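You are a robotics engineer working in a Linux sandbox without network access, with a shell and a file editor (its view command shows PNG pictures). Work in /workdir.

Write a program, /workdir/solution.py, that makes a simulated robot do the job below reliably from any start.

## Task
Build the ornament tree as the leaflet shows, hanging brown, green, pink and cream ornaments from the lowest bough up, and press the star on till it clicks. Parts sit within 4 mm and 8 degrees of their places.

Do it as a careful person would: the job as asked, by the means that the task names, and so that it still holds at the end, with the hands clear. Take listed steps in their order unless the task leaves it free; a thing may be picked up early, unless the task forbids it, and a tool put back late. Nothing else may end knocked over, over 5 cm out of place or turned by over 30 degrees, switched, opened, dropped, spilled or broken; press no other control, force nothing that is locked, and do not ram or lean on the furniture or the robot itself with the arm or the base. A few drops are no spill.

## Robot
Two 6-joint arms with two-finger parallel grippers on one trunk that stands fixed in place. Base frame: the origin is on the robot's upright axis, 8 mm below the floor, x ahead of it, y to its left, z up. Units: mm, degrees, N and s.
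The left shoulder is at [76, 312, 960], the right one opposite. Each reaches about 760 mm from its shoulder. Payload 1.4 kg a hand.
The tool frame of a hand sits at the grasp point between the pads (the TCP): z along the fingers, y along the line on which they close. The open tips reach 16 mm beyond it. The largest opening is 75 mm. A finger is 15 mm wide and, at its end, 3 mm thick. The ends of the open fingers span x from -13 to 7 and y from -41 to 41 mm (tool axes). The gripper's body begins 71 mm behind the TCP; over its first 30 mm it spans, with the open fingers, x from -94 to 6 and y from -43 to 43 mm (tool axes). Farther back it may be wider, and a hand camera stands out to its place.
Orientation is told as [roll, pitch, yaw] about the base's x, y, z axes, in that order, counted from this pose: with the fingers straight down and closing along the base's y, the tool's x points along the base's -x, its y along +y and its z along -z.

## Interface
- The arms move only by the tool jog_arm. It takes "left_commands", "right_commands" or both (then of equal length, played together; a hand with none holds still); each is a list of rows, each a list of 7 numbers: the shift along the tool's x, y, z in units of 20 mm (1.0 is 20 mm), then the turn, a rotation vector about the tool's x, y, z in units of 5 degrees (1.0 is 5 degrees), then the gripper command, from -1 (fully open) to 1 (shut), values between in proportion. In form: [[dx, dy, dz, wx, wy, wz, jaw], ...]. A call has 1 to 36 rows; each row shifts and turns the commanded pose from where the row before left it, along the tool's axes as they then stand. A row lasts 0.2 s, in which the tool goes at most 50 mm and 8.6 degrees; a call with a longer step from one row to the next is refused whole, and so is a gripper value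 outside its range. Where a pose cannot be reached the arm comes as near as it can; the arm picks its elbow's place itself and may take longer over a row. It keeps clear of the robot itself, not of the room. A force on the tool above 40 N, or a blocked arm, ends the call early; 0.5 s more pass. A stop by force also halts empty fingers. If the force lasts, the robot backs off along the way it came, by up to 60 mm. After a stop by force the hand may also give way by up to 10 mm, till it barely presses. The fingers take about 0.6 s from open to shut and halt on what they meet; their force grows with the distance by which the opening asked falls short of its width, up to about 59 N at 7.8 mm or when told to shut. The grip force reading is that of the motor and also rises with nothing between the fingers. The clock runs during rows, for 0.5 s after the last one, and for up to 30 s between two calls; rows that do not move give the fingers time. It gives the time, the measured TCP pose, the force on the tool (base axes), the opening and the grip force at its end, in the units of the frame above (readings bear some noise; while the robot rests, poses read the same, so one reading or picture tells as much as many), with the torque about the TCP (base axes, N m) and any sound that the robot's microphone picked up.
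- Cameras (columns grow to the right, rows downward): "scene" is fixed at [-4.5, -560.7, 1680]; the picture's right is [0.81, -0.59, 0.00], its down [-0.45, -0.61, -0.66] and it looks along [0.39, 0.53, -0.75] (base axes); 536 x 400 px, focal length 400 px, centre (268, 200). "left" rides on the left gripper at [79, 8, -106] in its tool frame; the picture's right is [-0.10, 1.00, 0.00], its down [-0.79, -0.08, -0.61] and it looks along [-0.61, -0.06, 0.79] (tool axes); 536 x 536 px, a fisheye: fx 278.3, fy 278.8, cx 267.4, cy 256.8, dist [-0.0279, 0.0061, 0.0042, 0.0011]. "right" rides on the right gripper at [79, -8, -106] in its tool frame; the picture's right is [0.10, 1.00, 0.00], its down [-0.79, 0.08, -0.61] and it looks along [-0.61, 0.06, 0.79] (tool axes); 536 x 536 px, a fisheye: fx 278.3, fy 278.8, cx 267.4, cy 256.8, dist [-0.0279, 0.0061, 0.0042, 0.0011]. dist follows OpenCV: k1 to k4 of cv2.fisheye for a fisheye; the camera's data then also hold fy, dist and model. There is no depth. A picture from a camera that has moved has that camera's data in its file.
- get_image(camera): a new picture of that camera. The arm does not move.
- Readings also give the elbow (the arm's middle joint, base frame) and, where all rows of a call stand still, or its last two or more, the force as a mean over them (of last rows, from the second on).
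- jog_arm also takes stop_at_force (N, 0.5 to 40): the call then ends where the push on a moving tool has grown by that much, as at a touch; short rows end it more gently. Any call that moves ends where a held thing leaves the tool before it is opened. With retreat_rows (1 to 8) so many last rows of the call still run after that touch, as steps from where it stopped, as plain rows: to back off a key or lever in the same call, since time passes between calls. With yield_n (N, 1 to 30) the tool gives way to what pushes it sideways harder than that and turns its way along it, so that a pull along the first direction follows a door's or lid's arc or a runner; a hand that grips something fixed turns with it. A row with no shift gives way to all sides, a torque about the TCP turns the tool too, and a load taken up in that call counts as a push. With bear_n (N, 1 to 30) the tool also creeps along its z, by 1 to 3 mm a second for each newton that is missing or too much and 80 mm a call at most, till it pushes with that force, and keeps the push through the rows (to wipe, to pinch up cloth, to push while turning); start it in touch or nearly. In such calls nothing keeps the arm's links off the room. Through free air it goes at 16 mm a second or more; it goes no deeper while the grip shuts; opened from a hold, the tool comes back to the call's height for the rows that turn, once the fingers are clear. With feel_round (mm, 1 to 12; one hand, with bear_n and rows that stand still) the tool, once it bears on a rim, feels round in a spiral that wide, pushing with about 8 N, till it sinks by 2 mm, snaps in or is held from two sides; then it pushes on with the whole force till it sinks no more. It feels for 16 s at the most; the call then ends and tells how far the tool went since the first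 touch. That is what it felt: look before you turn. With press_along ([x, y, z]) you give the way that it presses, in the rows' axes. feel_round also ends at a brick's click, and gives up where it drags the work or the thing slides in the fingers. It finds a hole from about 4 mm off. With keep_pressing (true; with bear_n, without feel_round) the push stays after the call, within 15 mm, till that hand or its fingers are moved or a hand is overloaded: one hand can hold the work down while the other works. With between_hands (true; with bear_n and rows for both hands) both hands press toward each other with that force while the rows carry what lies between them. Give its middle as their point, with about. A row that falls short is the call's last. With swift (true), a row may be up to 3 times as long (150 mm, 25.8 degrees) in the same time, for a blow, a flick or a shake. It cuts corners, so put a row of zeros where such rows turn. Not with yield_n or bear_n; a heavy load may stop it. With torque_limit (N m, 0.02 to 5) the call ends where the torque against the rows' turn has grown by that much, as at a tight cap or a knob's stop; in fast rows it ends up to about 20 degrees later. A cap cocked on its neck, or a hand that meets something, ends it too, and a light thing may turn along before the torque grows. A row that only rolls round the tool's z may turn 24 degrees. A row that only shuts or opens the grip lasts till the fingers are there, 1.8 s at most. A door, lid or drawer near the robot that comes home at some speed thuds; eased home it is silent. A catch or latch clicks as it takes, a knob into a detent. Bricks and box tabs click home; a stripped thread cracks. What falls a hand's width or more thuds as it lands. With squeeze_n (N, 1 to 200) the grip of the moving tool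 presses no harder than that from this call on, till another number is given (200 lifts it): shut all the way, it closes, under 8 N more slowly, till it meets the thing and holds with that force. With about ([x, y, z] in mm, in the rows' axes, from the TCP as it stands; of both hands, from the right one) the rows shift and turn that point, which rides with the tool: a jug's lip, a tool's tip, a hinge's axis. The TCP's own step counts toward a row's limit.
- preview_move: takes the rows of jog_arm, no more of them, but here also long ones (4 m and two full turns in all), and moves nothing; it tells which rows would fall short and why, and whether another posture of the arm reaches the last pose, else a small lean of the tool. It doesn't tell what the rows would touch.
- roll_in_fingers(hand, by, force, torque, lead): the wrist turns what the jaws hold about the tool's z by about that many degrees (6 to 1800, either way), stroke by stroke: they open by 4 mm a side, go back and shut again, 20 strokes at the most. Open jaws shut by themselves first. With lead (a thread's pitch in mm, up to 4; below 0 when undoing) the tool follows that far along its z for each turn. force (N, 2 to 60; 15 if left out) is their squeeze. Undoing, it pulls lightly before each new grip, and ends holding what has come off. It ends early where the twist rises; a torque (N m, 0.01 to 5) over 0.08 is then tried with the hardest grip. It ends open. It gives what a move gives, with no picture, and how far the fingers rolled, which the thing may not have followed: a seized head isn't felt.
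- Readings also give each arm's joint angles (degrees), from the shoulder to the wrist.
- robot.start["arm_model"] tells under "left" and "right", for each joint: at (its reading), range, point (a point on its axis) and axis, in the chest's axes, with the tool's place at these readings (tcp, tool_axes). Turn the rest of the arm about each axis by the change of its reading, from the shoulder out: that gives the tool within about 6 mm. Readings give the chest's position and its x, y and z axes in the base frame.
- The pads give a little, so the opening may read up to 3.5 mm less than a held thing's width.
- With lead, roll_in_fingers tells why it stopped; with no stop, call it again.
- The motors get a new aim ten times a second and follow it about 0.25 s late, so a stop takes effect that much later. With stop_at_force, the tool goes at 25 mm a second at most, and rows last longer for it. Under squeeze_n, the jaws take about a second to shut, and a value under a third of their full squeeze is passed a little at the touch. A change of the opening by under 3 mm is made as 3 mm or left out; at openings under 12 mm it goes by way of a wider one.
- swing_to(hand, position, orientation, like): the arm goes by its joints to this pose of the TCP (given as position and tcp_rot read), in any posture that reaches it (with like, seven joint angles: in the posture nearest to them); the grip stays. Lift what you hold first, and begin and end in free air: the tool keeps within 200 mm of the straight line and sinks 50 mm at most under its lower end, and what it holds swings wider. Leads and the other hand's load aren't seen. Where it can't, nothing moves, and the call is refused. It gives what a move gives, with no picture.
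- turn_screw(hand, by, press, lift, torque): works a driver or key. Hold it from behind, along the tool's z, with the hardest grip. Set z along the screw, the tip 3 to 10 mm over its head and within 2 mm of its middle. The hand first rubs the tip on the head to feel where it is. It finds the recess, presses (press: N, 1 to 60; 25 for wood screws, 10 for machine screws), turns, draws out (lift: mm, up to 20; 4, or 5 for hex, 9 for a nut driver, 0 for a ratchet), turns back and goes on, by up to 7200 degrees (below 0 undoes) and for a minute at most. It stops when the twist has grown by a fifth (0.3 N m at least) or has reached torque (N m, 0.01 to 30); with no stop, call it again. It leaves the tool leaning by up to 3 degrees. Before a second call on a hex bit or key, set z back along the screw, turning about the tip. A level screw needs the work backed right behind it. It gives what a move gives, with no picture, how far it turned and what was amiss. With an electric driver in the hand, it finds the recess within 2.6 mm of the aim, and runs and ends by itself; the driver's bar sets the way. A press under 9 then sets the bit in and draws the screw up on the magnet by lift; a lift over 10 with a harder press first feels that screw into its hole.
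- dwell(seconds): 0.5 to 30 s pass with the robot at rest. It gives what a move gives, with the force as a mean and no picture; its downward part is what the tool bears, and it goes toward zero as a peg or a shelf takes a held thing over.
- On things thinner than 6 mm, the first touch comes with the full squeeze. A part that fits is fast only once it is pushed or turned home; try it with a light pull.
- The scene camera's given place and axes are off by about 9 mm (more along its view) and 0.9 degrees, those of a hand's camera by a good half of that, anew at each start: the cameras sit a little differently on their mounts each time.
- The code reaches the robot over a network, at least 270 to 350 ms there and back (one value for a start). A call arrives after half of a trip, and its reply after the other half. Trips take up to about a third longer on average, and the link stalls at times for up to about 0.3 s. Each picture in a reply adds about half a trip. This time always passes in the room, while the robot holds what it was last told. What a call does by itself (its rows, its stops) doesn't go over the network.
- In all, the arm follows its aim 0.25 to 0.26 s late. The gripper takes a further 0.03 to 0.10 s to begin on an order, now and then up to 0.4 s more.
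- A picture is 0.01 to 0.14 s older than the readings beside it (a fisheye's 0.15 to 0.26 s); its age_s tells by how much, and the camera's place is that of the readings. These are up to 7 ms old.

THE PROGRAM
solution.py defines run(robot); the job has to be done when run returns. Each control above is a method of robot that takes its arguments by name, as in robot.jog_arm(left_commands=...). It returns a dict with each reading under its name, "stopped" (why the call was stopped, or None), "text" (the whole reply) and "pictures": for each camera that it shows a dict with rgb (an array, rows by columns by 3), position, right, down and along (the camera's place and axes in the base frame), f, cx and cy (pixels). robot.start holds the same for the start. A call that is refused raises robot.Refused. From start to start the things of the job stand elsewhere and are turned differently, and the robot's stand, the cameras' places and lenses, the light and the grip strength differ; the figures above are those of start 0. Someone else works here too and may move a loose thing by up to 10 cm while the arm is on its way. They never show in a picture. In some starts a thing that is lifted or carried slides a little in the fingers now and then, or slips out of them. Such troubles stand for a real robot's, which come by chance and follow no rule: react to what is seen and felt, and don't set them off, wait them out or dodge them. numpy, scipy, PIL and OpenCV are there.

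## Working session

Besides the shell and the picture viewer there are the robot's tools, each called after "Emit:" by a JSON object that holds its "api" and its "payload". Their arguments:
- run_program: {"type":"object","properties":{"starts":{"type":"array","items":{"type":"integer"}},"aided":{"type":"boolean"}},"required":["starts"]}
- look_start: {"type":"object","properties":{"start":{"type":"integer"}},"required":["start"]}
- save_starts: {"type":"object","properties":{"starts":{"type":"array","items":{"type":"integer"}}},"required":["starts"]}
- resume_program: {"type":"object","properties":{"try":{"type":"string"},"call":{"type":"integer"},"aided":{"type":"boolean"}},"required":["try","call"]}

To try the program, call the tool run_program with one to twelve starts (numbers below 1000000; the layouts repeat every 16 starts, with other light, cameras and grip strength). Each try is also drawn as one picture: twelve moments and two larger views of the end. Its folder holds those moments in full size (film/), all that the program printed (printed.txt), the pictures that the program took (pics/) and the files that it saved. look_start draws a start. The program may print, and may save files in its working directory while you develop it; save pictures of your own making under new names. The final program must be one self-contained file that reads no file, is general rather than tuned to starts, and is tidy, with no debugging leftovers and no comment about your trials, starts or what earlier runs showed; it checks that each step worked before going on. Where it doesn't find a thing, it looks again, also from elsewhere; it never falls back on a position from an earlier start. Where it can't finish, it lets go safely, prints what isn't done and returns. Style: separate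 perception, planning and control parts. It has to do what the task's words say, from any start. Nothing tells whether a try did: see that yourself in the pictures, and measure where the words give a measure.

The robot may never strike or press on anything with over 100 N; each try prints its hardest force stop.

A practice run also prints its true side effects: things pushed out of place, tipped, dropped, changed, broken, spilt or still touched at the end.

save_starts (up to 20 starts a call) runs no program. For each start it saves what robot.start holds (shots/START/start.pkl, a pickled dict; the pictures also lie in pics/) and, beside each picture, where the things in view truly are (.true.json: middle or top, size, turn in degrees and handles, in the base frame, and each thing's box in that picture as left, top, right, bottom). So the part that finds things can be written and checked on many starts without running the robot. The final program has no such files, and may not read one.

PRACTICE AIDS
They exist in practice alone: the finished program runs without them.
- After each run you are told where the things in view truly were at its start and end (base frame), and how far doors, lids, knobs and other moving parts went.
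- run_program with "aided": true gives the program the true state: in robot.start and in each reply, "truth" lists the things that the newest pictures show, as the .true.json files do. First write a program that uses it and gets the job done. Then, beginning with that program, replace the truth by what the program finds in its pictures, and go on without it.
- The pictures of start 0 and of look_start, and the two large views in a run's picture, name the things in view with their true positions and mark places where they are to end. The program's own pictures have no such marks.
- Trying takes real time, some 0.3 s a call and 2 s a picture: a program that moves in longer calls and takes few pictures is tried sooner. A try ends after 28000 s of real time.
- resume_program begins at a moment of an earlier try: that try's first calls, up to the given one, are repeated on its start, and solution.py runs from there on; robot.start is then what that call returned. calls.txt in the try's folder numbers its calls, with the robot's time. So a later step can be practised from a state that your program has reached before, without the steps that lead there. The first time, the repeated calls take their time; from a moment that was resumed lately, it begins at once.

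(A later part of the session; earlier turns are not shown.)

```bash
cd /workdir && wc -l src/*.py && cat src/g_world.py
```

```text
   262 src/a_core.py
   148 src/b_cam.py
    57 src/base.py
   166 src/c_cal.py
   211 src/d_fit.py
     3 src/dog.py
    16 src/e1.py
    26 src/e2.py
    28 src/e3.py
    14 src/e4.py
    15 src/e5.py
    49 src/e6.py
    15 src/e7.py
    21 src/e8.py
   152 src/e_kit.py
   194 src/f_find.py
   201 src/g_world.py
   190 src/h_plan.py
   325 src/i_grasp.py
   120 src/m_ctl.py
    58 src/n_crew.py
   149 src/o_scout.py
   288 src/p_job.py
    57 src/x.py
    21 src/x12.py
    17 src/y1.py
  2803 total
FAINT, SEEN, CLEAR = 0.3, 0.42, 0.6


@dataclass(eq=False)
class Part:
    kind: Kind
    pose: np.ndarray
    refusals: int = 0
    spin_known: bool = True

    @property
    def place(self):
        return self.pose[:3, 3]

    @property
    def blocks(self):
        return [block.carried(self.pose) for block in self.kind.blocks]


def without_holes(shape):
    return Shape(shape.solids, shape.wires)


def squeezed(load, opening):
    """A held part's shape; paper gives way between the fingers."""
    shape = load.kind.shape
    if load.kind.family != "ornament":
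        return shape
    (body, cap), closing = shape.solids, load.pose[1, :3]
    corners = body.corners - (1 - opening / ORNAMENT) * np.outer(body.corners @ closing, closing)
    return replace(shape, solids=[Solid(body.material, corners), cap])


def slips(load, pictures):
    """Poses (tool frame) that a part may have slipped into: it turns most easily about the line on which the fingers close."""
    kind, tool, random = load.kind, pictures[0].tool, np.random.default_rng(0)
    if kind.turned:
        return turn(EY, [15, -15, 32, -32, 55, -55, 80, -80]) @ load.pose
    poses = nudged(frame(), random.normal(0, (3, 0, 3, 10, 40, 10), (3000, 6))) @ load.pose
    if kind.family == "ornament":
        poses = poses @ turn(EZ, random.uniform(-90, 90, len(poses)))
    match = (RingMatch if kind.family == "ornament" else ColourMatch)(kind, pictures)
    return inverse(tool) @ match.breed(tool @ poses, [0.3, 0.3, 0.3, 1, 1, 1], 4)


def fit_load(load, spot, pictures, others=(), unsure=False):
    """Fits a part that is gripped at a spot, with other guesses, to the holding hand's picture and the other hand's.

    Gives the pictures as placed in the holder's reckoning, and the guesses at the part and the hand.
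    """
    kind, tool, hand, shape = load.kind, pictures[0].tool, hand_screen(pictures[0]), squeezed(load, pictures[0].opening)

    def centred(pose, spread):
        return Guess(shape, tool @ frame(-apply(pose, spot) * EY) @ pose, spread, tool[:3, :3], shade=0.2)

    def best_of(poses):
        rivals = [centred(pose, (4, 0.7, 4, 12, 12, 12)) for pose in poses]
        best_fit(rivals, pictures, 9, (EXACT, STEADY), [hand, *others])
        slides = norm([apply(inverse(tool) @ rival.pose, spot) for rival in rivals] - apply(load.pose, spot))
        scores = [rival.evidence for rival in rivals] - (slides / 4) ** 2 + 3 * (np.arange(len(rivals)) == 0)
        return inverse(tool) @ rivals[scores.argmax()].pose

    pose = load.pose
    if unsure:
        pictures = fit([hand], pictures, 8, (EXACT, OTHER_ARM), [Guess(shape, tool @ pose), *others])
        pose = best_of([pose, *slips(load, pictures)])
        pose = best_of(pose @ kind.lookalikes[:1 if kind.family == "bough" else None])
    held = centred(pose, (2, 1, 2, 3, 6, 3))
    views = fit([held, *others, hand], pictures, 8 if unsure else 6, (EXACT, OTHER_ARM))
    if held.support < SEEN:
        raise Setback(f"the {kind.name} is not to be seen in the fingers")
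    pose = inverse(tool) @ held.pose
    if kind.turned and held.seen.get("hole", 0) < SEEN:
        pose[:3, :3] = axes_along(pose[:3, 2], load.pose[:3, 0])
    else:
        load.spin_known |= unsure
    load.pose = pose
    return views, [held, hand]


class World:
    """What is known of the table: furniture, stand, loose parts, and by step the parts built in (stand frame)."""

    def __init__(self, pictures, cloud, stand):
        self.stand, self.height, self.built, self.mirages = stand, stand[2, 3] - POST - DISC, {}, []
        self.table = find_table(pictures, self.height)
        depth, width, top = self.table.half
        room = [box((-900, width + 30, -300), (900, width + 300, 1200)),
                box((depth + 30, -900, -300), (depth + 300, 900, 1200)),
                box((-depth, -width - 600, 0), (depth, -width, top + 30)),
                box((-depth, -width - 600, 0), (depth, -width - 100, top + 160))]
        self.leaflet = find_leaflet(cloud, self.table, self.height)
        self.fixtures = [self.table, self.leaflet, *(block.carried(self.table.pose) for block in room)]
        self.take_stock(pictures)

    def take_stock(self, pictures):
        """Finds the boards and all loose parts afresh."""
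        self.boards, self.loose = find_boards(pictures, self.table, self.height), []
        self.boards += [drum(24, 0, BOARD / 2 + SEAT).carried(self.boards[1].pose @ frame([x, y, 0]))
                        for x, y in itertools.product(SEAT_ROWS, SEAT_COLUMNS)]
        for kind in KIT:
            for merit, part in self.suspects(kind, pictures, self.missing(kind) + 1) if self.missing(kind) else ():
                if merit > SEEN and self.missing(kind) and self.vacant(part.place):
                    self.loose.append(part)

    def missing(self, kind):
        return KIT[kind] - sum(part.kind is kind for part in self.loose + self.tree)

    def vacant(self, place):
        return all(norm(place - part.place) > 24 for part in self.loose + self.tree)

    def floors(self, kind):
        return self.height + np.array([0, BOARD] + [BOARD + RAIL] * (kind.family == "bough"))

    def suspects(self, kind, pictures, count):
        """(merit, part) for what might be parts of a kind that are not known yet, the likeliest first."""
        taken = [replace(block, radius=block.radius + 3) for part in self.loose + self.tree for block in part.blocks]
        taken += [drum(92 if kind is TRUNK else 14, -POST - DISC, 0).carried(self.stand), replace(self.leaflet, radius=25)]
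        found = find_parts(kind, pictures, self.table, self.floors(kind), taken, 6 if kind.family == "bough" else count)
        parts = [(merit, Part(kind, guess.pose)) for merit, guess in found]
        return [(merit, part) for merit, part in parts if merit > (CLEAR if self.disproved(part) > 1 else 0.2)]

    def disproved(self, part):
        """How often a close look has found no such part in this place."""
        return sum(mirage.kind is part.kind and norm(mirage.place - part.place) < 20 for mirage in self.mirages)

    def examine(self, part, pictures):
        """Takes a loose part's pose from close pictures, or forgets it; tells whether it is still there."""
        kind = part.kind
        _, found = settle(kind, pictures, part.place, self.floors(kind))
        starts = [part.pose] + ([found.pose] if found else [])
        best = best_fit([Guess(kind.shape, start @ twin, (5, 5, 4, 8, 8, 15)) for start in starts for twin in kind.lookalikes],
                        pictures, 5)
        if best.merit > SEEN:
            stands = abs(best.pose[2, 2]) > 0.995
            part.pose = upright(best.pose) if stands else best.pose
            part.spin_known = not kind.turned or stands and best.seen.get("hole", 0) > SEEN
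        else:
            self.loose.remove(part)
            self.mirages.append(part)
        return best.merit > SEEN

    def square_up(self, pictures):
        """Takes the place and turn of the square post from close pictures; tells whether it is still there."""
        shape = self.tree_guess().shape
        yaws = range(-80, 91, 10) if shape.wires else (0, 22, 45, -22)
        best = best_fit([Guess(shape, self.stand @ turn(EZ, yaw), (8, 8, 4, 0.5, 0.5, 20)) for yaw in yaws], pictures, 10, ROAMING)
        if best.merit > CLEAR:
            twins = best.pose @ QUARTERS[::1 + bool(shape.wires)]
            self.stand = upright(twins[np.argmax(twins[:, :3, 0] @ self.stand[:3, 0])])
        return best.merit > CLEAR

    def tree_guess(self, without=None):
        solids, wires = list(STAND.solids), []
        for part in self.built.values():
            if part is not without:
                hangs = part.kind.family == "ornament"
                solids += [Solid("" if hangs else s.material, apply(part.pose, s.corners)) for s in part.kind.shape.solids]
                wires += [apply(part.pose, wire) for wire in part.kind.shape.wires if not hangs]
        return Guess(replace(STAND, solids=solids, wires=wires), self.stand, (5, 5, 3, 0.4, 0.4, 1.5 if wires else 0.2))

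    def limb_guess(self, limb, tree, pictures, screens=()):
        """Fits a bough on a fitted tree; it has some play on the post, and a single ornament tips it."""
        pose, shape = tree.pose @ upright(limb.pose), without_holes(limb.kind.shape)
        rivals = [Guess(shape, pose @ turn(EY, tilt), (0.7, 0.7, 1, 0.7, 2, 2), pose[:3, :3], shade=0.1)
                  for tilt in (0, TIPPING, -TIPPING)]
        return best_fit(rivals, pictures, 6, screens=[tree, *screens])

    def confirm(self, step, pictures):
        """Counts a step's part as built in if the pictures show it in its place."""
        kind, place, tree = step.kind, step.way[-1], self.tree_guess()
        fit([tree], pictures, 10)
        yaws = {"bough": (0, 5, -5, 12, -12), "ornament": (0, 25, -25)}.get(kind.family, [0])
        rivals = [Guess(without_holes(kind.shape), tree.pose @ place @ turn(EZ, yaw), (4, 4, 4, 4, 4, 10)) for yaw in yaws]
        guess = best_fit(rivals, pictures, 7, screens=[tree])
        pose = inverse(tree.pose) @ guess.pose
        print('CONFIRM', twist_between(place, pose).round(1), twist_between(self.stand, tree.pose)[[0, 1, 2, 5]].round(1))
        if guess.merit > SEEN and norm((pose - place)[:3, 3]) < (12 if kind.family == "ornament" else 5):
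            self.stand, self.built[step] = upright(tree.pose), Part(kind, place)
            if kind.family == "bough":
                swivel = bearing(pose[:3, 0]) - bearing(place[:3, 0])
                play = np.clip(wrap(swivel), -PLAY, PLAY)
                self.stand, self.built[step].pose = self.stand @ turn(EZ, swivel - play), place @ turn(EZ, play)
        return step in self.built

    def bed(self, part):
        """What a loose part lies on, reckoned from the part itself."""
        level = part.kind.lowest(part.pose)
        on_rails = part.kind.family == "bough" and level > self.height + BOARD + 3
        floor = drum(130 if on_rails else 60, -20, 0).carried(frame([*part.place[:2], level - on_rails * (RAIL + 2)]))
        return [floor] + [box((-31, -17, -14), (31, 17, -6)).carried(part.pose)] * bool(on_rails)

    @property
    def tree(self):
        return [Part(part.kind, self.stand @ part.pose) for part in self.built.values()]

    def blocks(self, without=None):
        parts = [block for part in self.loose + self.tree if part is not without for block in part.blocks]
        return ROBOT_BODY + self.fixtures + self.boards + [block.carried(self.stand) for block in STAND_BLOCKS] + parts
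```

```bash
cd /workdir && cat src/n_crew.py src/o_scout.py
```

```text
class Crew:
    """Both arms, moving and looking clear of each other and of all that is known."""

    def __init__(self, robot):
        self.arms = [Arm(robot, hand) for hand in HANDS]
        self.random = np.random.default_rng(0)
        self.world = None

    def other(self, arm):
        return self.arms[arm is self.arms[0]]

    @property
    def holder(self):
        return next((arm for arm in self.arms if arm.load), None)

    def nearest(self, place):
        """The free arm that is nearest to a place."""
        return min(self.arms, key=lambda arm: (bool(arm.load), norm(arm.model.base[:3, 3] - place)))

    def blocks(self, without=None):
        return self.world.blocks(without) if self.world else ROBOT_BODY + UNEXPLORED

    def make_room(self, arm, postures):
        """Parks the other arm if it is idle and stands near any of these postures."""
        other = self.other(arm)
        if not other.load and gaps(arm.space([]).spheres(arm.model.links(postures)), other.obstacles).min() < 16:
            self.travel(other, PARKED)

    def travel(self, arm, joints):
        if abs(arm.joints - joints).max() > 0.2:
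            path = arm.space(self.blocks() + self.other(arm).obstacles).path(arm.joints, joints)
            arm.follow(arm.model.tool(path), rest=1)

    def go(self, arm, joints):
        self.make_room(arm, np.linspace(arm.joints, joints, 12)[2:])
        self.travel(arm, joints)

    def unfold(self):
        for arm in self.arms:
            arm.move(frame([*arm.tool[:2, 3], 1065]) @ tool_axes(0, -25), step=16)
        for arm in self.arms:
            self.travel(arm, PARKED)

    def face(self, arm, points, rate, without=None, distance=160.0, keep_off=()):
        """Turns an arm's camera on some points, from a direction that rate likes."""
        other = self.other(arm)
        space = arm.space([*self.blocks(), *keep_off, *(other.obstacles if other.load else [])])
        screens = self.blocks(without) + (Space(other.model, [], other.opening).obstacles(other.joints) if other.load else [])
        joints = viewpoint(space, arm.joints, points, screens, rate, self.random, distance)
        if not other.load and in_sight(points, apply(arm.model.tool(joints), CAMERA)[None], other.obstacles)[0] < 1:
            self.travel(other, PARKED)
        self.go(arm, joints)

    def look(self, arm, points, rate, without=None, distance=160.0):
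        self.face(arm, points, rate, without, distance)
        return arm.picture()


# =============================================================================
# The job: looking
# =============================================================================

def telling_points(part):
    """The points of a part that tell most about how it is turned."""
    if part.kind.family == "ornament":
        return apply(part.pose, part.kind.shape.wires[0][:-1:8])
    if part.kind.family == "star":
        return apply(part.pose, np.array([[0, 0, -STAR_TUBE], [0, 0, -30], [15, 0, 0], [-15, 0, 0]]))
    return apply(part.pose, part.kind.shape.holes[int(part.pose[2, 2] < 0)])


class Scout(Crew):
    """Takes the pictures that keep the knowledge of the table up to date."""

    def __init__(self, robot):
        super().__init__(robot)
        # The directions from which the held part has been seen, and how the two arms' reckonings differ there.
        self.views, self.discord = [], frame()

    def overview(self, jitter):
        """Pictures of the whole table, from postures that differ from the usual ones by up to the jitter."""
        pictures = []
        for arm in self.arms:
            self.go(arm, PARKED)
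        for arm in self.arms:
            if not arm.load:
                arm.open_to(75)
                postures = SURVEY + self.random.uniform(-jitter, jitter, SURVEY.shape) * [1, 0.3, 0.3, 0.3, 1, 1]
                for joints in postures[arm.space(self.blocks()).clearance(postures) > 0]:
                    self.travel(arm, joints)
                    pictures.append(arm.picture())
                self.travel(arm, PARKED)
        return pictures

    def survey(self, jitter):
        """Calibrates the arms and finds all that is on the table."""
        self.unfold()
        pictures = self.overview(jitter)
        models = {hand: ArmModel(hand) for hand in HANDS}
        calibration = Calibration(pictures, models)
        stand, views = find_stand(pictures)
        calibration.level(np.degrees(np.cross(EZ, stand[:3, 2])), views)
        self.world = World(pictures, calibration.cloud, find_stand(pictures)[0])
        for arm in self.arms:
            arm.model = models[arm.hand]
        for kind in KIT:
            self.follow_up(kind, pictures)

    def follow_up(self, kind, pictures):
        """Looks closely at whatever might be a missing part of a kind."""
        world = self.world
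        for _, part in world.suspects(kind, pictures, 6)[:3] if world.missing(kind) > 0 else ():
            if world.missing(kind) and world.vacant(part.place):
                world.loose.append(part)
                self.examine(part)

    def two_views(self, part, points, slope, distance):
        def sloping(toward):
            return -abs(angle(toward, EZ) - slope) / 15

        arm = self.nearest(part.place)
        first = self.look(arm, points, sloping, part, distance)
        seen = first.eye - part.place
        return [first, self.look(arm, points, lambda toward: sloping(toward) / 3 - abs(angle(toward, seen) - 45) / 12, part, distance)]

    def examine(self, part):
        return self.world.examine(part, self.two_views(part, np.vstack([telling_points(part), [part.place] * 2]), 20, 160))

    def find(self, kind):
        """A loose part of a kind, freshly examined; it is looked for anew if it is not where it was."""
        world = self.world
        for jitter in (0, 4, 12):
            if jitter:
                pictures = self.overview(jitter)
                world.take_stock(pictures)
                self.follow_up(kind, pictures)
            parts = [part for part in world.loose if part.kind is kind]
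            if parts:
                part = min(parts, key=lambda part: (part.refusals, norm(part.place - world.stand[:3, 3])))
                if self.examine(part):
                    return part
        raise Setback(f"found no {kind.name}")

    def circle_post(self, distance):
        """Pictures of the post from four directions that differ in how they meet its faces."""
        points, bearings, pictures = apply(self.world.stand, np.array([[0, 0, 0], [0, 0, -50]])), [], []

        def novelty(toward):
            apart = np.min([abs(wrap(bearing(toward) - seen, 90)) for seen in bearings], 0, initial=22)
            return apart / 8 - abs(toward[:, 2] - 0.35)

        for _ in range(4):
            pictures.append(self.look(self.nearest(points[0]), points, novelty, distance=distance))
            bearings.append(bearing(pictures[-1].eye - points[0]))
        return pictures

    def study_post(self):
        """Measures the stand from near by; it is looked for anew if it is not where it was."""
        world = self.world
        distance = 220 if len(world.built) > 1 else 140
        if not world.square_up(self.circle_post(distance)):
            world.stand = upright(find_stand(self.overview(4), world.tree_guess().shape)[0])
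            if not world.square_up(self.circle_post(distance)):
                raise Setback("the post is not to be seen")

    def watch(self, arm, points=(), keep_off=()):
        """Turns the other camera on a held part, across the holding hand's view and unlike the views of it so far."""
        held = Part(arm.load.kind, arm.tool @ arm.load.pose)
        own, axis = unit(apply(arm.tool, CAMERA) - held.place), held.pose[:3, 2] * np.sign(held.pose[2, 2])
        steep = {"trunk": 0.7, "bead": 0.7, "bough": 0.55}.get(held.kind.family, 0.35)

        def rate(toward):
            repeats = sum(np.exp(-(angle(toward @ held.pose[:3, :3], seen) / 25) ** 2) for seen in self.views)
            return -2 * (toward @ own) ** 2 - 12 * steep * (toward @ axis - steep) ** 2 - 2 * repeats

        other = self.other(arm)
        self.face(other, np.vstack([telling_points(held), *points]), rate, keep_off=keep_off)
        self.views.append(apply(inverse(held.pose) @ other.tool, CAMERA))
        self.discord = frame()

    def regard(self, arm, others=(), unsure=False):
        """Finds out with both cameras how a part lies in the fingers, and fits other guesses along with it."""
        own, other = arm.picture(), self.other(arm).picture()
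        other.move_to(self.discord @ other.pose)
        self.discord = fit_load(arm.load, arm.grasp.spot[0], [own, other], others, unsure) @ self.discord

    def confirm(self, step):
        """Tells whether a step's part is in its place."""
        world = self.world
        part = Part(step.kind, world.stand @ step.way[-1])
        world.loose.append(part)
        try:
            slope = {"bough": 40, "trunk": 80}.get(step.kind.family, 65)
            pictures = self.two_views(part, apply(part.pose, spread_out(step.kind.corners, 6)), slope, 190)
        finally:
            world.loose.remove(part)
        return world.confirm(step, pictures)

    def review(self):
        """Looks over the ornaments once more, and takes those that no longer hang off the list of built parts."""
        world, pictures = self.world, self.circle_post(260)
        for step in [step for step in world.built if step.kind.family == "ornament"]:
            del world.built[step]
            if not world.confirm(step, pictures):
                self.confirm(step)
```

```bash
cd /workdir && cat src/p_job.py
```

```text
# =============================================================================
# The job: building
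# =============================================================================

SQUEEZE = {"trunk": 30, "bead": 30, "bough": 200, "ornament": 4, "star": 200}
LEEWAYS = (0, 3, 6)
PATIENCE = 8


class Builder(Scout):
    def __init__(self, robot):
        super().__init__(robot)
        # The step at which the part in hand was last brought to the tree, and the setbacks since it was taken up.
        self.tried, self.fumbles = None, 0

    def planners(self, steps, without=None):
        """Planners that put up with more and more makeshifts."""
        world, models = self.world, [arm.model for arm in self.arms]
        return (Planner(models, steps, world.stand, world.blocks(without), world.table, self.random, leeway) for leeway in LEEWAYS)

    def grip(self, arm, kind, grasp):
        arm.shut(SQUEEZE[kind.family])
        if not 0.55 * grasp.width[0] < arm.opening < grasp.width[0] + 6:
            arm.open_to(grasp.width[0] + SPARE)
            arm.move(withdrawn(arm.tool, [APPROACH])[0], touching=True)
            raise Setback(f"the {arm.hand} hand missed the {kind.name}")
        arm.load, arm.grasp, self.views = Part(kind, inverse(grasp.tool[0])), grasp, []

    def let_go(self, arm):
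        arm.load = None
        arm.open_to(arm.grasp.width[0] + SPARE)
        arm.move(withdrawn(arm.tool, [APPROACH])[0], touching=True)

    def take(self, arm, part, grasp):
        arm.open_to(grasp.width[0] + SPARE)
        self.go(arm, arm.model.solve(lifted(part.pose @ grasp.tool[0], [APPROACH])[0]))
        guess = best_fit([Guess(part.kind.shape, part.pose, (2.5, 2.5, 1, 0.5, 0.5, 1))], [arm.picture()], 6, EXACT)
        if guess.merit < FAINT:
            raise Setback(f"the {part.kind.name} is no longer where it was")
        arm.reach(*lifted(guess.pose @ grasp.tool[0], [30, 0]))
        self.grip(arm, part.kind, grasp)
        self.world.loose.remove(part)
        self.fumbles, arm.load.spin_known = 0, part.spin_known
        arm.move(raised(arm.tool, PIN + 4), lifted(arm.tool, [APPROACH])[0], touching=True)

    def fetch(self, steps):
        part = self.find(steps[0].kind)
        part.refusals += 1
        for planner in self.planners(steps, part):
            if choice := planner.pick(part, self.world.bed(part)):
                merit, model, grasp = choice
                print('PICK', model.side, round(merit, 1), planner.leeway, grasp.tool[0, :3, 3].round(), grasp.tool[0, :3, 1], grasp.tool[0, :3, 2])
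                self.take(self.arms[model.side < 0], part, grasp)
                for _ in range(3):
                    if not self.holder.load.spin_known:
                        self.hold_out(self.holder, planner)
                return
        raise Setback(f"found no way to take the {part.kind.name} to its place")

    def hold_out(self, arm, planner):
        """Shows a held part to the other hand's camera, to see how it lies in the fingers."""
        postures, merit = planner.offers(arm.model)
        poses, room = arm.model.tool(postures) @ arm.load.pose, arm.space(self.blocks()).clearance(postures)
        away = norm(poses[:, :2, 3] - self.world.stand[:2, 3])
        self.go(arm, postures[np.argmax(merit + room / 10 + np.minimum(away, 250) / 80 + abs(poses[:, 2, 2]))])
        self.watch(arm)
        self.regard(arm, unsure=True)

    def hand_over(self, giver, planner, meeting):
        """Passes a part on, unless it turns out to lie in the fingers so that the hand-over has to be planned anew."""
        taker, load, grasp = self.other(giver), giver.load, meeting.grasp

        def goal(*distances):
            return withdrawn(inverse(self.discord) @ giver.tool @ load.pose @ grasp.tool[0], distances)

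        self.go(giver, meeting.joints)
        taker.open_to(grasp.gape[0])
        self.watch(giver)
        self.regard(giver, unsure=True)
        if planner.still_meets(giver.model, giver.hold, meeting):
            self.go(taker, taker.model.solve(goal(APPROACH)[0]))
            self.regard(giver)
        if planner.still_meets(giver.model, giver.hold, meeting):
            taker.reach(*goal(35, 0))
            self.grip(taker, load.kind, grasp)
            self.let_go(giver)

    def put_down(self, arm):
        load = arm.load
        tool = unloading(arm.model, load, arm.opening, self.blocks(), self.world.table, self.random)
        self.go(arm, arm.model.solve(lifted(tool, [APPROACH])[0]))
        arm.feel(straight(arm.tool, tool, 5), stop_at_force=12)
        self.world.loose.append(Part(load.kind, arm.tool @ load.pose))
        self.tried = None
        self.let_go(arm)

    def aim_at(self, arm, route, unsure=False):
        """The tool's poses along a route, from both hands' pictures of the held part and the tree."""
        world, kind = self.world, route.step.kind
        limb = world.built.get(route.step.limb)
        tree = world.tree_guess(limb)
        target = Guess(without_holes(limb.kind.shape), world.stand @ limb.pose, (4, 4, 3, 1, 1.5, 2)) if limb else tree
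        self.regard(arm, [tree, target][:1 + bool(limb)], unsure)
        if target.merit < SEEN:
            raise Setback(f"the place of the {kind.name} is not to be seen")
        stand = target.pose @ (inverse(limb.pose) if limb else frame())
        if not limb:
            world.stand = upright(stand)
        return stand @ route.way @ inverse(arm.load.pose)

    def line_up(self, arm, planner, route):
        """Brings the held part to the start of a route and gives the tool's poses along it; None if its grasp won't do."""
        tools = self.world.stand @ route.way @ inverse(arm.load.pose)
        self.go(arm, arm.model.solve(tools[0]))
        goal = apply(self.world.stand, apply(route.way[1], (RING_HEIGHT + 8) * EZ) if route.step.limb else (PIN + 4) * EZ)
        self.watch(arm, [goal] * 4, arm.space([]).obstacles(arm.model.solve(raised(tools[1], -10))))
        tools = self.aim_at(arm, route, unsure=True)
        print('HOVER', twist_between(arm.tool, tools[0]).round(1))
        if norm(twist_between(arm.tool, tools[0])) < 20 and planner.placing(arm.model, arm.hold, route, strict=False)[0] > -np.inf:
            for _ in range(3):
                arm.move(tools[0], rest=1)
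                tools = self.aim_at(arm, route)
                print('HOVER', twist_between(arm.tool, tools[0]).round(1))
                if norm(twist_between(arm.tool, tools[0]) / [2, 2, 4, 3, 3, 3]) < (2.5 if route.step.limb else 1):
                    break
            return tools

    def enter(self, arm, route, rim):
        """Works a part's hole over the post or the pin, wiggling it the more the more often that has failed."""
        round_hole, axis = route.step.kind is STAR, frame(self.world.stand[:3, 3])
        arm.reach(raised(rim, 4 if round_hole else PIN + 4), step=4)
        arm.move(raised(rim, 3), step=4)
        phases, size = np.linspace(0, 6 * np.pi, 19), 1 + self.fumbles * 0.7
        if round_hole:
            wiggle = frame(1.5 * size * np.sin(phases / 6)[:, None] * (rotation(np.degrees(phases)[:, None] * EZ) @ EX))
        else:
            wiggle = axis @ turn(EZ, WIGGLE * size * np.sin(phases)) @ inverse(axis)
        poses = raised(wiggle @ rim, np.linspace(0, -7, len(phases)))
        poses = [*poses[arm.model.slack(arm.model.solve(poses)) > 1], *raised(rim, [-9, -11])]
        arm.feel(poses, push=1.5, rest=1)
        tools = self.aim_at(arm, route)
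        print('ENTRY', twist_between(tools[1], arm.tool).round(1))
        part, aim = arm.tool @ arm.load.pose, tools[1] @ arm.load.pose
        if part[2, 3] > aim[2, 3] - 6.5 or norm((part - aim)[:2, 3]) > 4:
            raise Setback(f"the {route.step.kind.name} did not go onto the post")
        return raised(arm.tool, (tools[2] @ arm.load.pose)[2, 3] - part[2, 3])

    def thread(self, arm, route, tools):
        """Lets a part down the post in so loose a hold that it cannot jam: a bough just rests on the lower finger."""
        seat = raised(self.enter(arm, route, tools[1]), 4)
        way = straight(arm.tool, seat, 6)
        self.make_room(arm, arm.model.solve(way))
        arm.load = None
        if route.step.kind.family == "bough":
            arm.open_to(arm.opening + 8)
        arm.feel(way, squeeze_n=5, stop_at_force=12)
        print('SEAT', twist_between(seat, arm.tool).round(1))

    def hang(self, arm, route, tools):
        arm.move(tools[1], step=5)
        arm.move(raised(tools[2], 1), step=3)

    def press_on(self, arm, route, tools):
        arm.clicked = False
        seat, push = self.enter(arm, route, tools[1]), 0
        for harder in STAR_PUSHES:
            if arm.clicked or not arm.feel([seat] * 3, np.linspace(push, harder, 4)[1:]):
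                break
            push = harder
            print('PRESS', push, twist_between(seat, arm.tool).round(1))
        arm.feel([seat] * 4, np.linspace(push, 0, 5)[1:])
        if not arm.clicked:
            raise Setback("the star did not click")

    def place(self, arm, route, tools):
        self.tried = route.step
        try:
            {"ornament": self.hang, "star": self.press_on}.get(route.step.kind.family, self.thread)(arm, route, tools)
        except Setback:
            if arm.load:
                arm.move(raised(arm.tool, tools[0][2, 3] - arm.tool[2, 3]), tools[0], step=4, touching=True)
            raise
        self.let_go(arm)

    def deliver(self, steps):
        """Takes the held part one move nearer to its place: onto the tree if that can be done, else into the other hand."""
        arm = self.holder
        for planner in self.planners(steps):
            if route := planner.route_for(arm.model, arm.hold):
                print('ROUTE', arm.hand, route.cost)
                tools = self.line_up(arm, planner, route)
                return None if tools is None else self.place(arm, route, tools)
            if meeting := planner.meeting(arm.model, arm.hold):
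                g = meeting.grasp
                print('PASS', round(meeting.merit, 1), g.tool[0, :3, 3].round(), g.tool[0, :3, 1], g.tool[0, :3, 2])
                return self.hand_over(arm, planner, meeting)
        raise Setback(f"found no way to place the {arm.load.kind.name}")

    def recover(self, steps):
        """After a setback: finds out afresh what the hands hold and how the stand stands."""
        for arm in self.arms:
            if arm.load:
                arm.jog(arm.still(5))
            elif arm.jaw == 1:
                arm.open_to(arm.opening + SPARE)
        arm = self.holder
        if arm:
            self.fumbles += 1
            if self.fumbles > 3:
                return self.put_down(arm)
            self.hold_out(arm, next(self.planners(steps)))
        if arm or self.tried in steps:
            self.study_post()

    def advance(self, steps):
        """Does one of the steps."""
        if not self.holder:
            if self.tried in steps:
                if self.confirm(self.tried):
                    return
                if not self.tried.limb:
                    self.world.loose.append(Part(self.tried.kind, self.world.stand @ self.tried.way[1]))
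            self.fetch(steps)
        for _ in range(7):
            if self.holder:
                self.deliver(steps)
        if self.holder:
            raise Setback(f"found no grasp in which to place the {steps[0].kind.name}")
        if not self.confirm(self.tried):
            raise Setback(f"the {steps[0].kind.name} is not in its place")

    def choose_turn(self):
        """Settles which way round the boughs go on the square post."""
        world, models = self.world, [arm.model for arm in self.arms]
        world.stand = max(world.stand @ QUARTERS[:2], key=lambda stand: building_ease(models, world, stand, self.random))

    def undone(self, steps):
        return [step for step in steps if not self.world or step not in self.world.built]

    def complete(self, stage, setbacks):
        if setbacks:
            self.recover(self.undone(stage))
        for _ in self.undone(stage):
            print('=====', stage[0].kind.name, self.arms[0].reply['time_s'], round(time.process_time()), time.strftime('%T'))
            self.advance(self.undone(stage))

    def build(self, stages):
        persist(lambda setbacks: self.survey(4 * setbacks))
        persist(lambda _: self.study_post())
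        persist(partial(self.complete, stages[0]))
        persist(lambda _: self.study_post())
        self.choose_turn()
        for _ in range(3):
            if any(map(self.undone, stages)):
                for stage in stages:
                    persist(partial(self.complete, stage))
                persist(lambda _: self.review())

    def stand_clear(self, _):
        if self.holder:
            self.put_down(self.holder)
        for arm in self.arms:
            self.go(arm, PARKED)
            arm.open_to(75)


def persist(action):
    """Repeats an action, which is told the number of setbacks so far, till it works out or patience ends."""
    for setbacks in range(PATIENCE):
        try:
            return action(setbacks)
        except Setback as setback:
            print(f"Trying again: {setback}.")
    return action(PATIENCE)


def run(robot):
    builder, stages = Builder(robot), leaflet_stages()
    try:
        builder.build(stages)
    except Setback as setback:
        print(f"Giving up: {setback}.")
    try:
        persist(builder.stand_clear)
    except Setback as setback:
        print(f"The hands are not clear: {setback}.")
    undone = [step.kind.name for stage in stages for step in builder.undone(stage)]
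    print(f"Not done: {', '.join(undone)}." if undone else "The tree is complete.")
```

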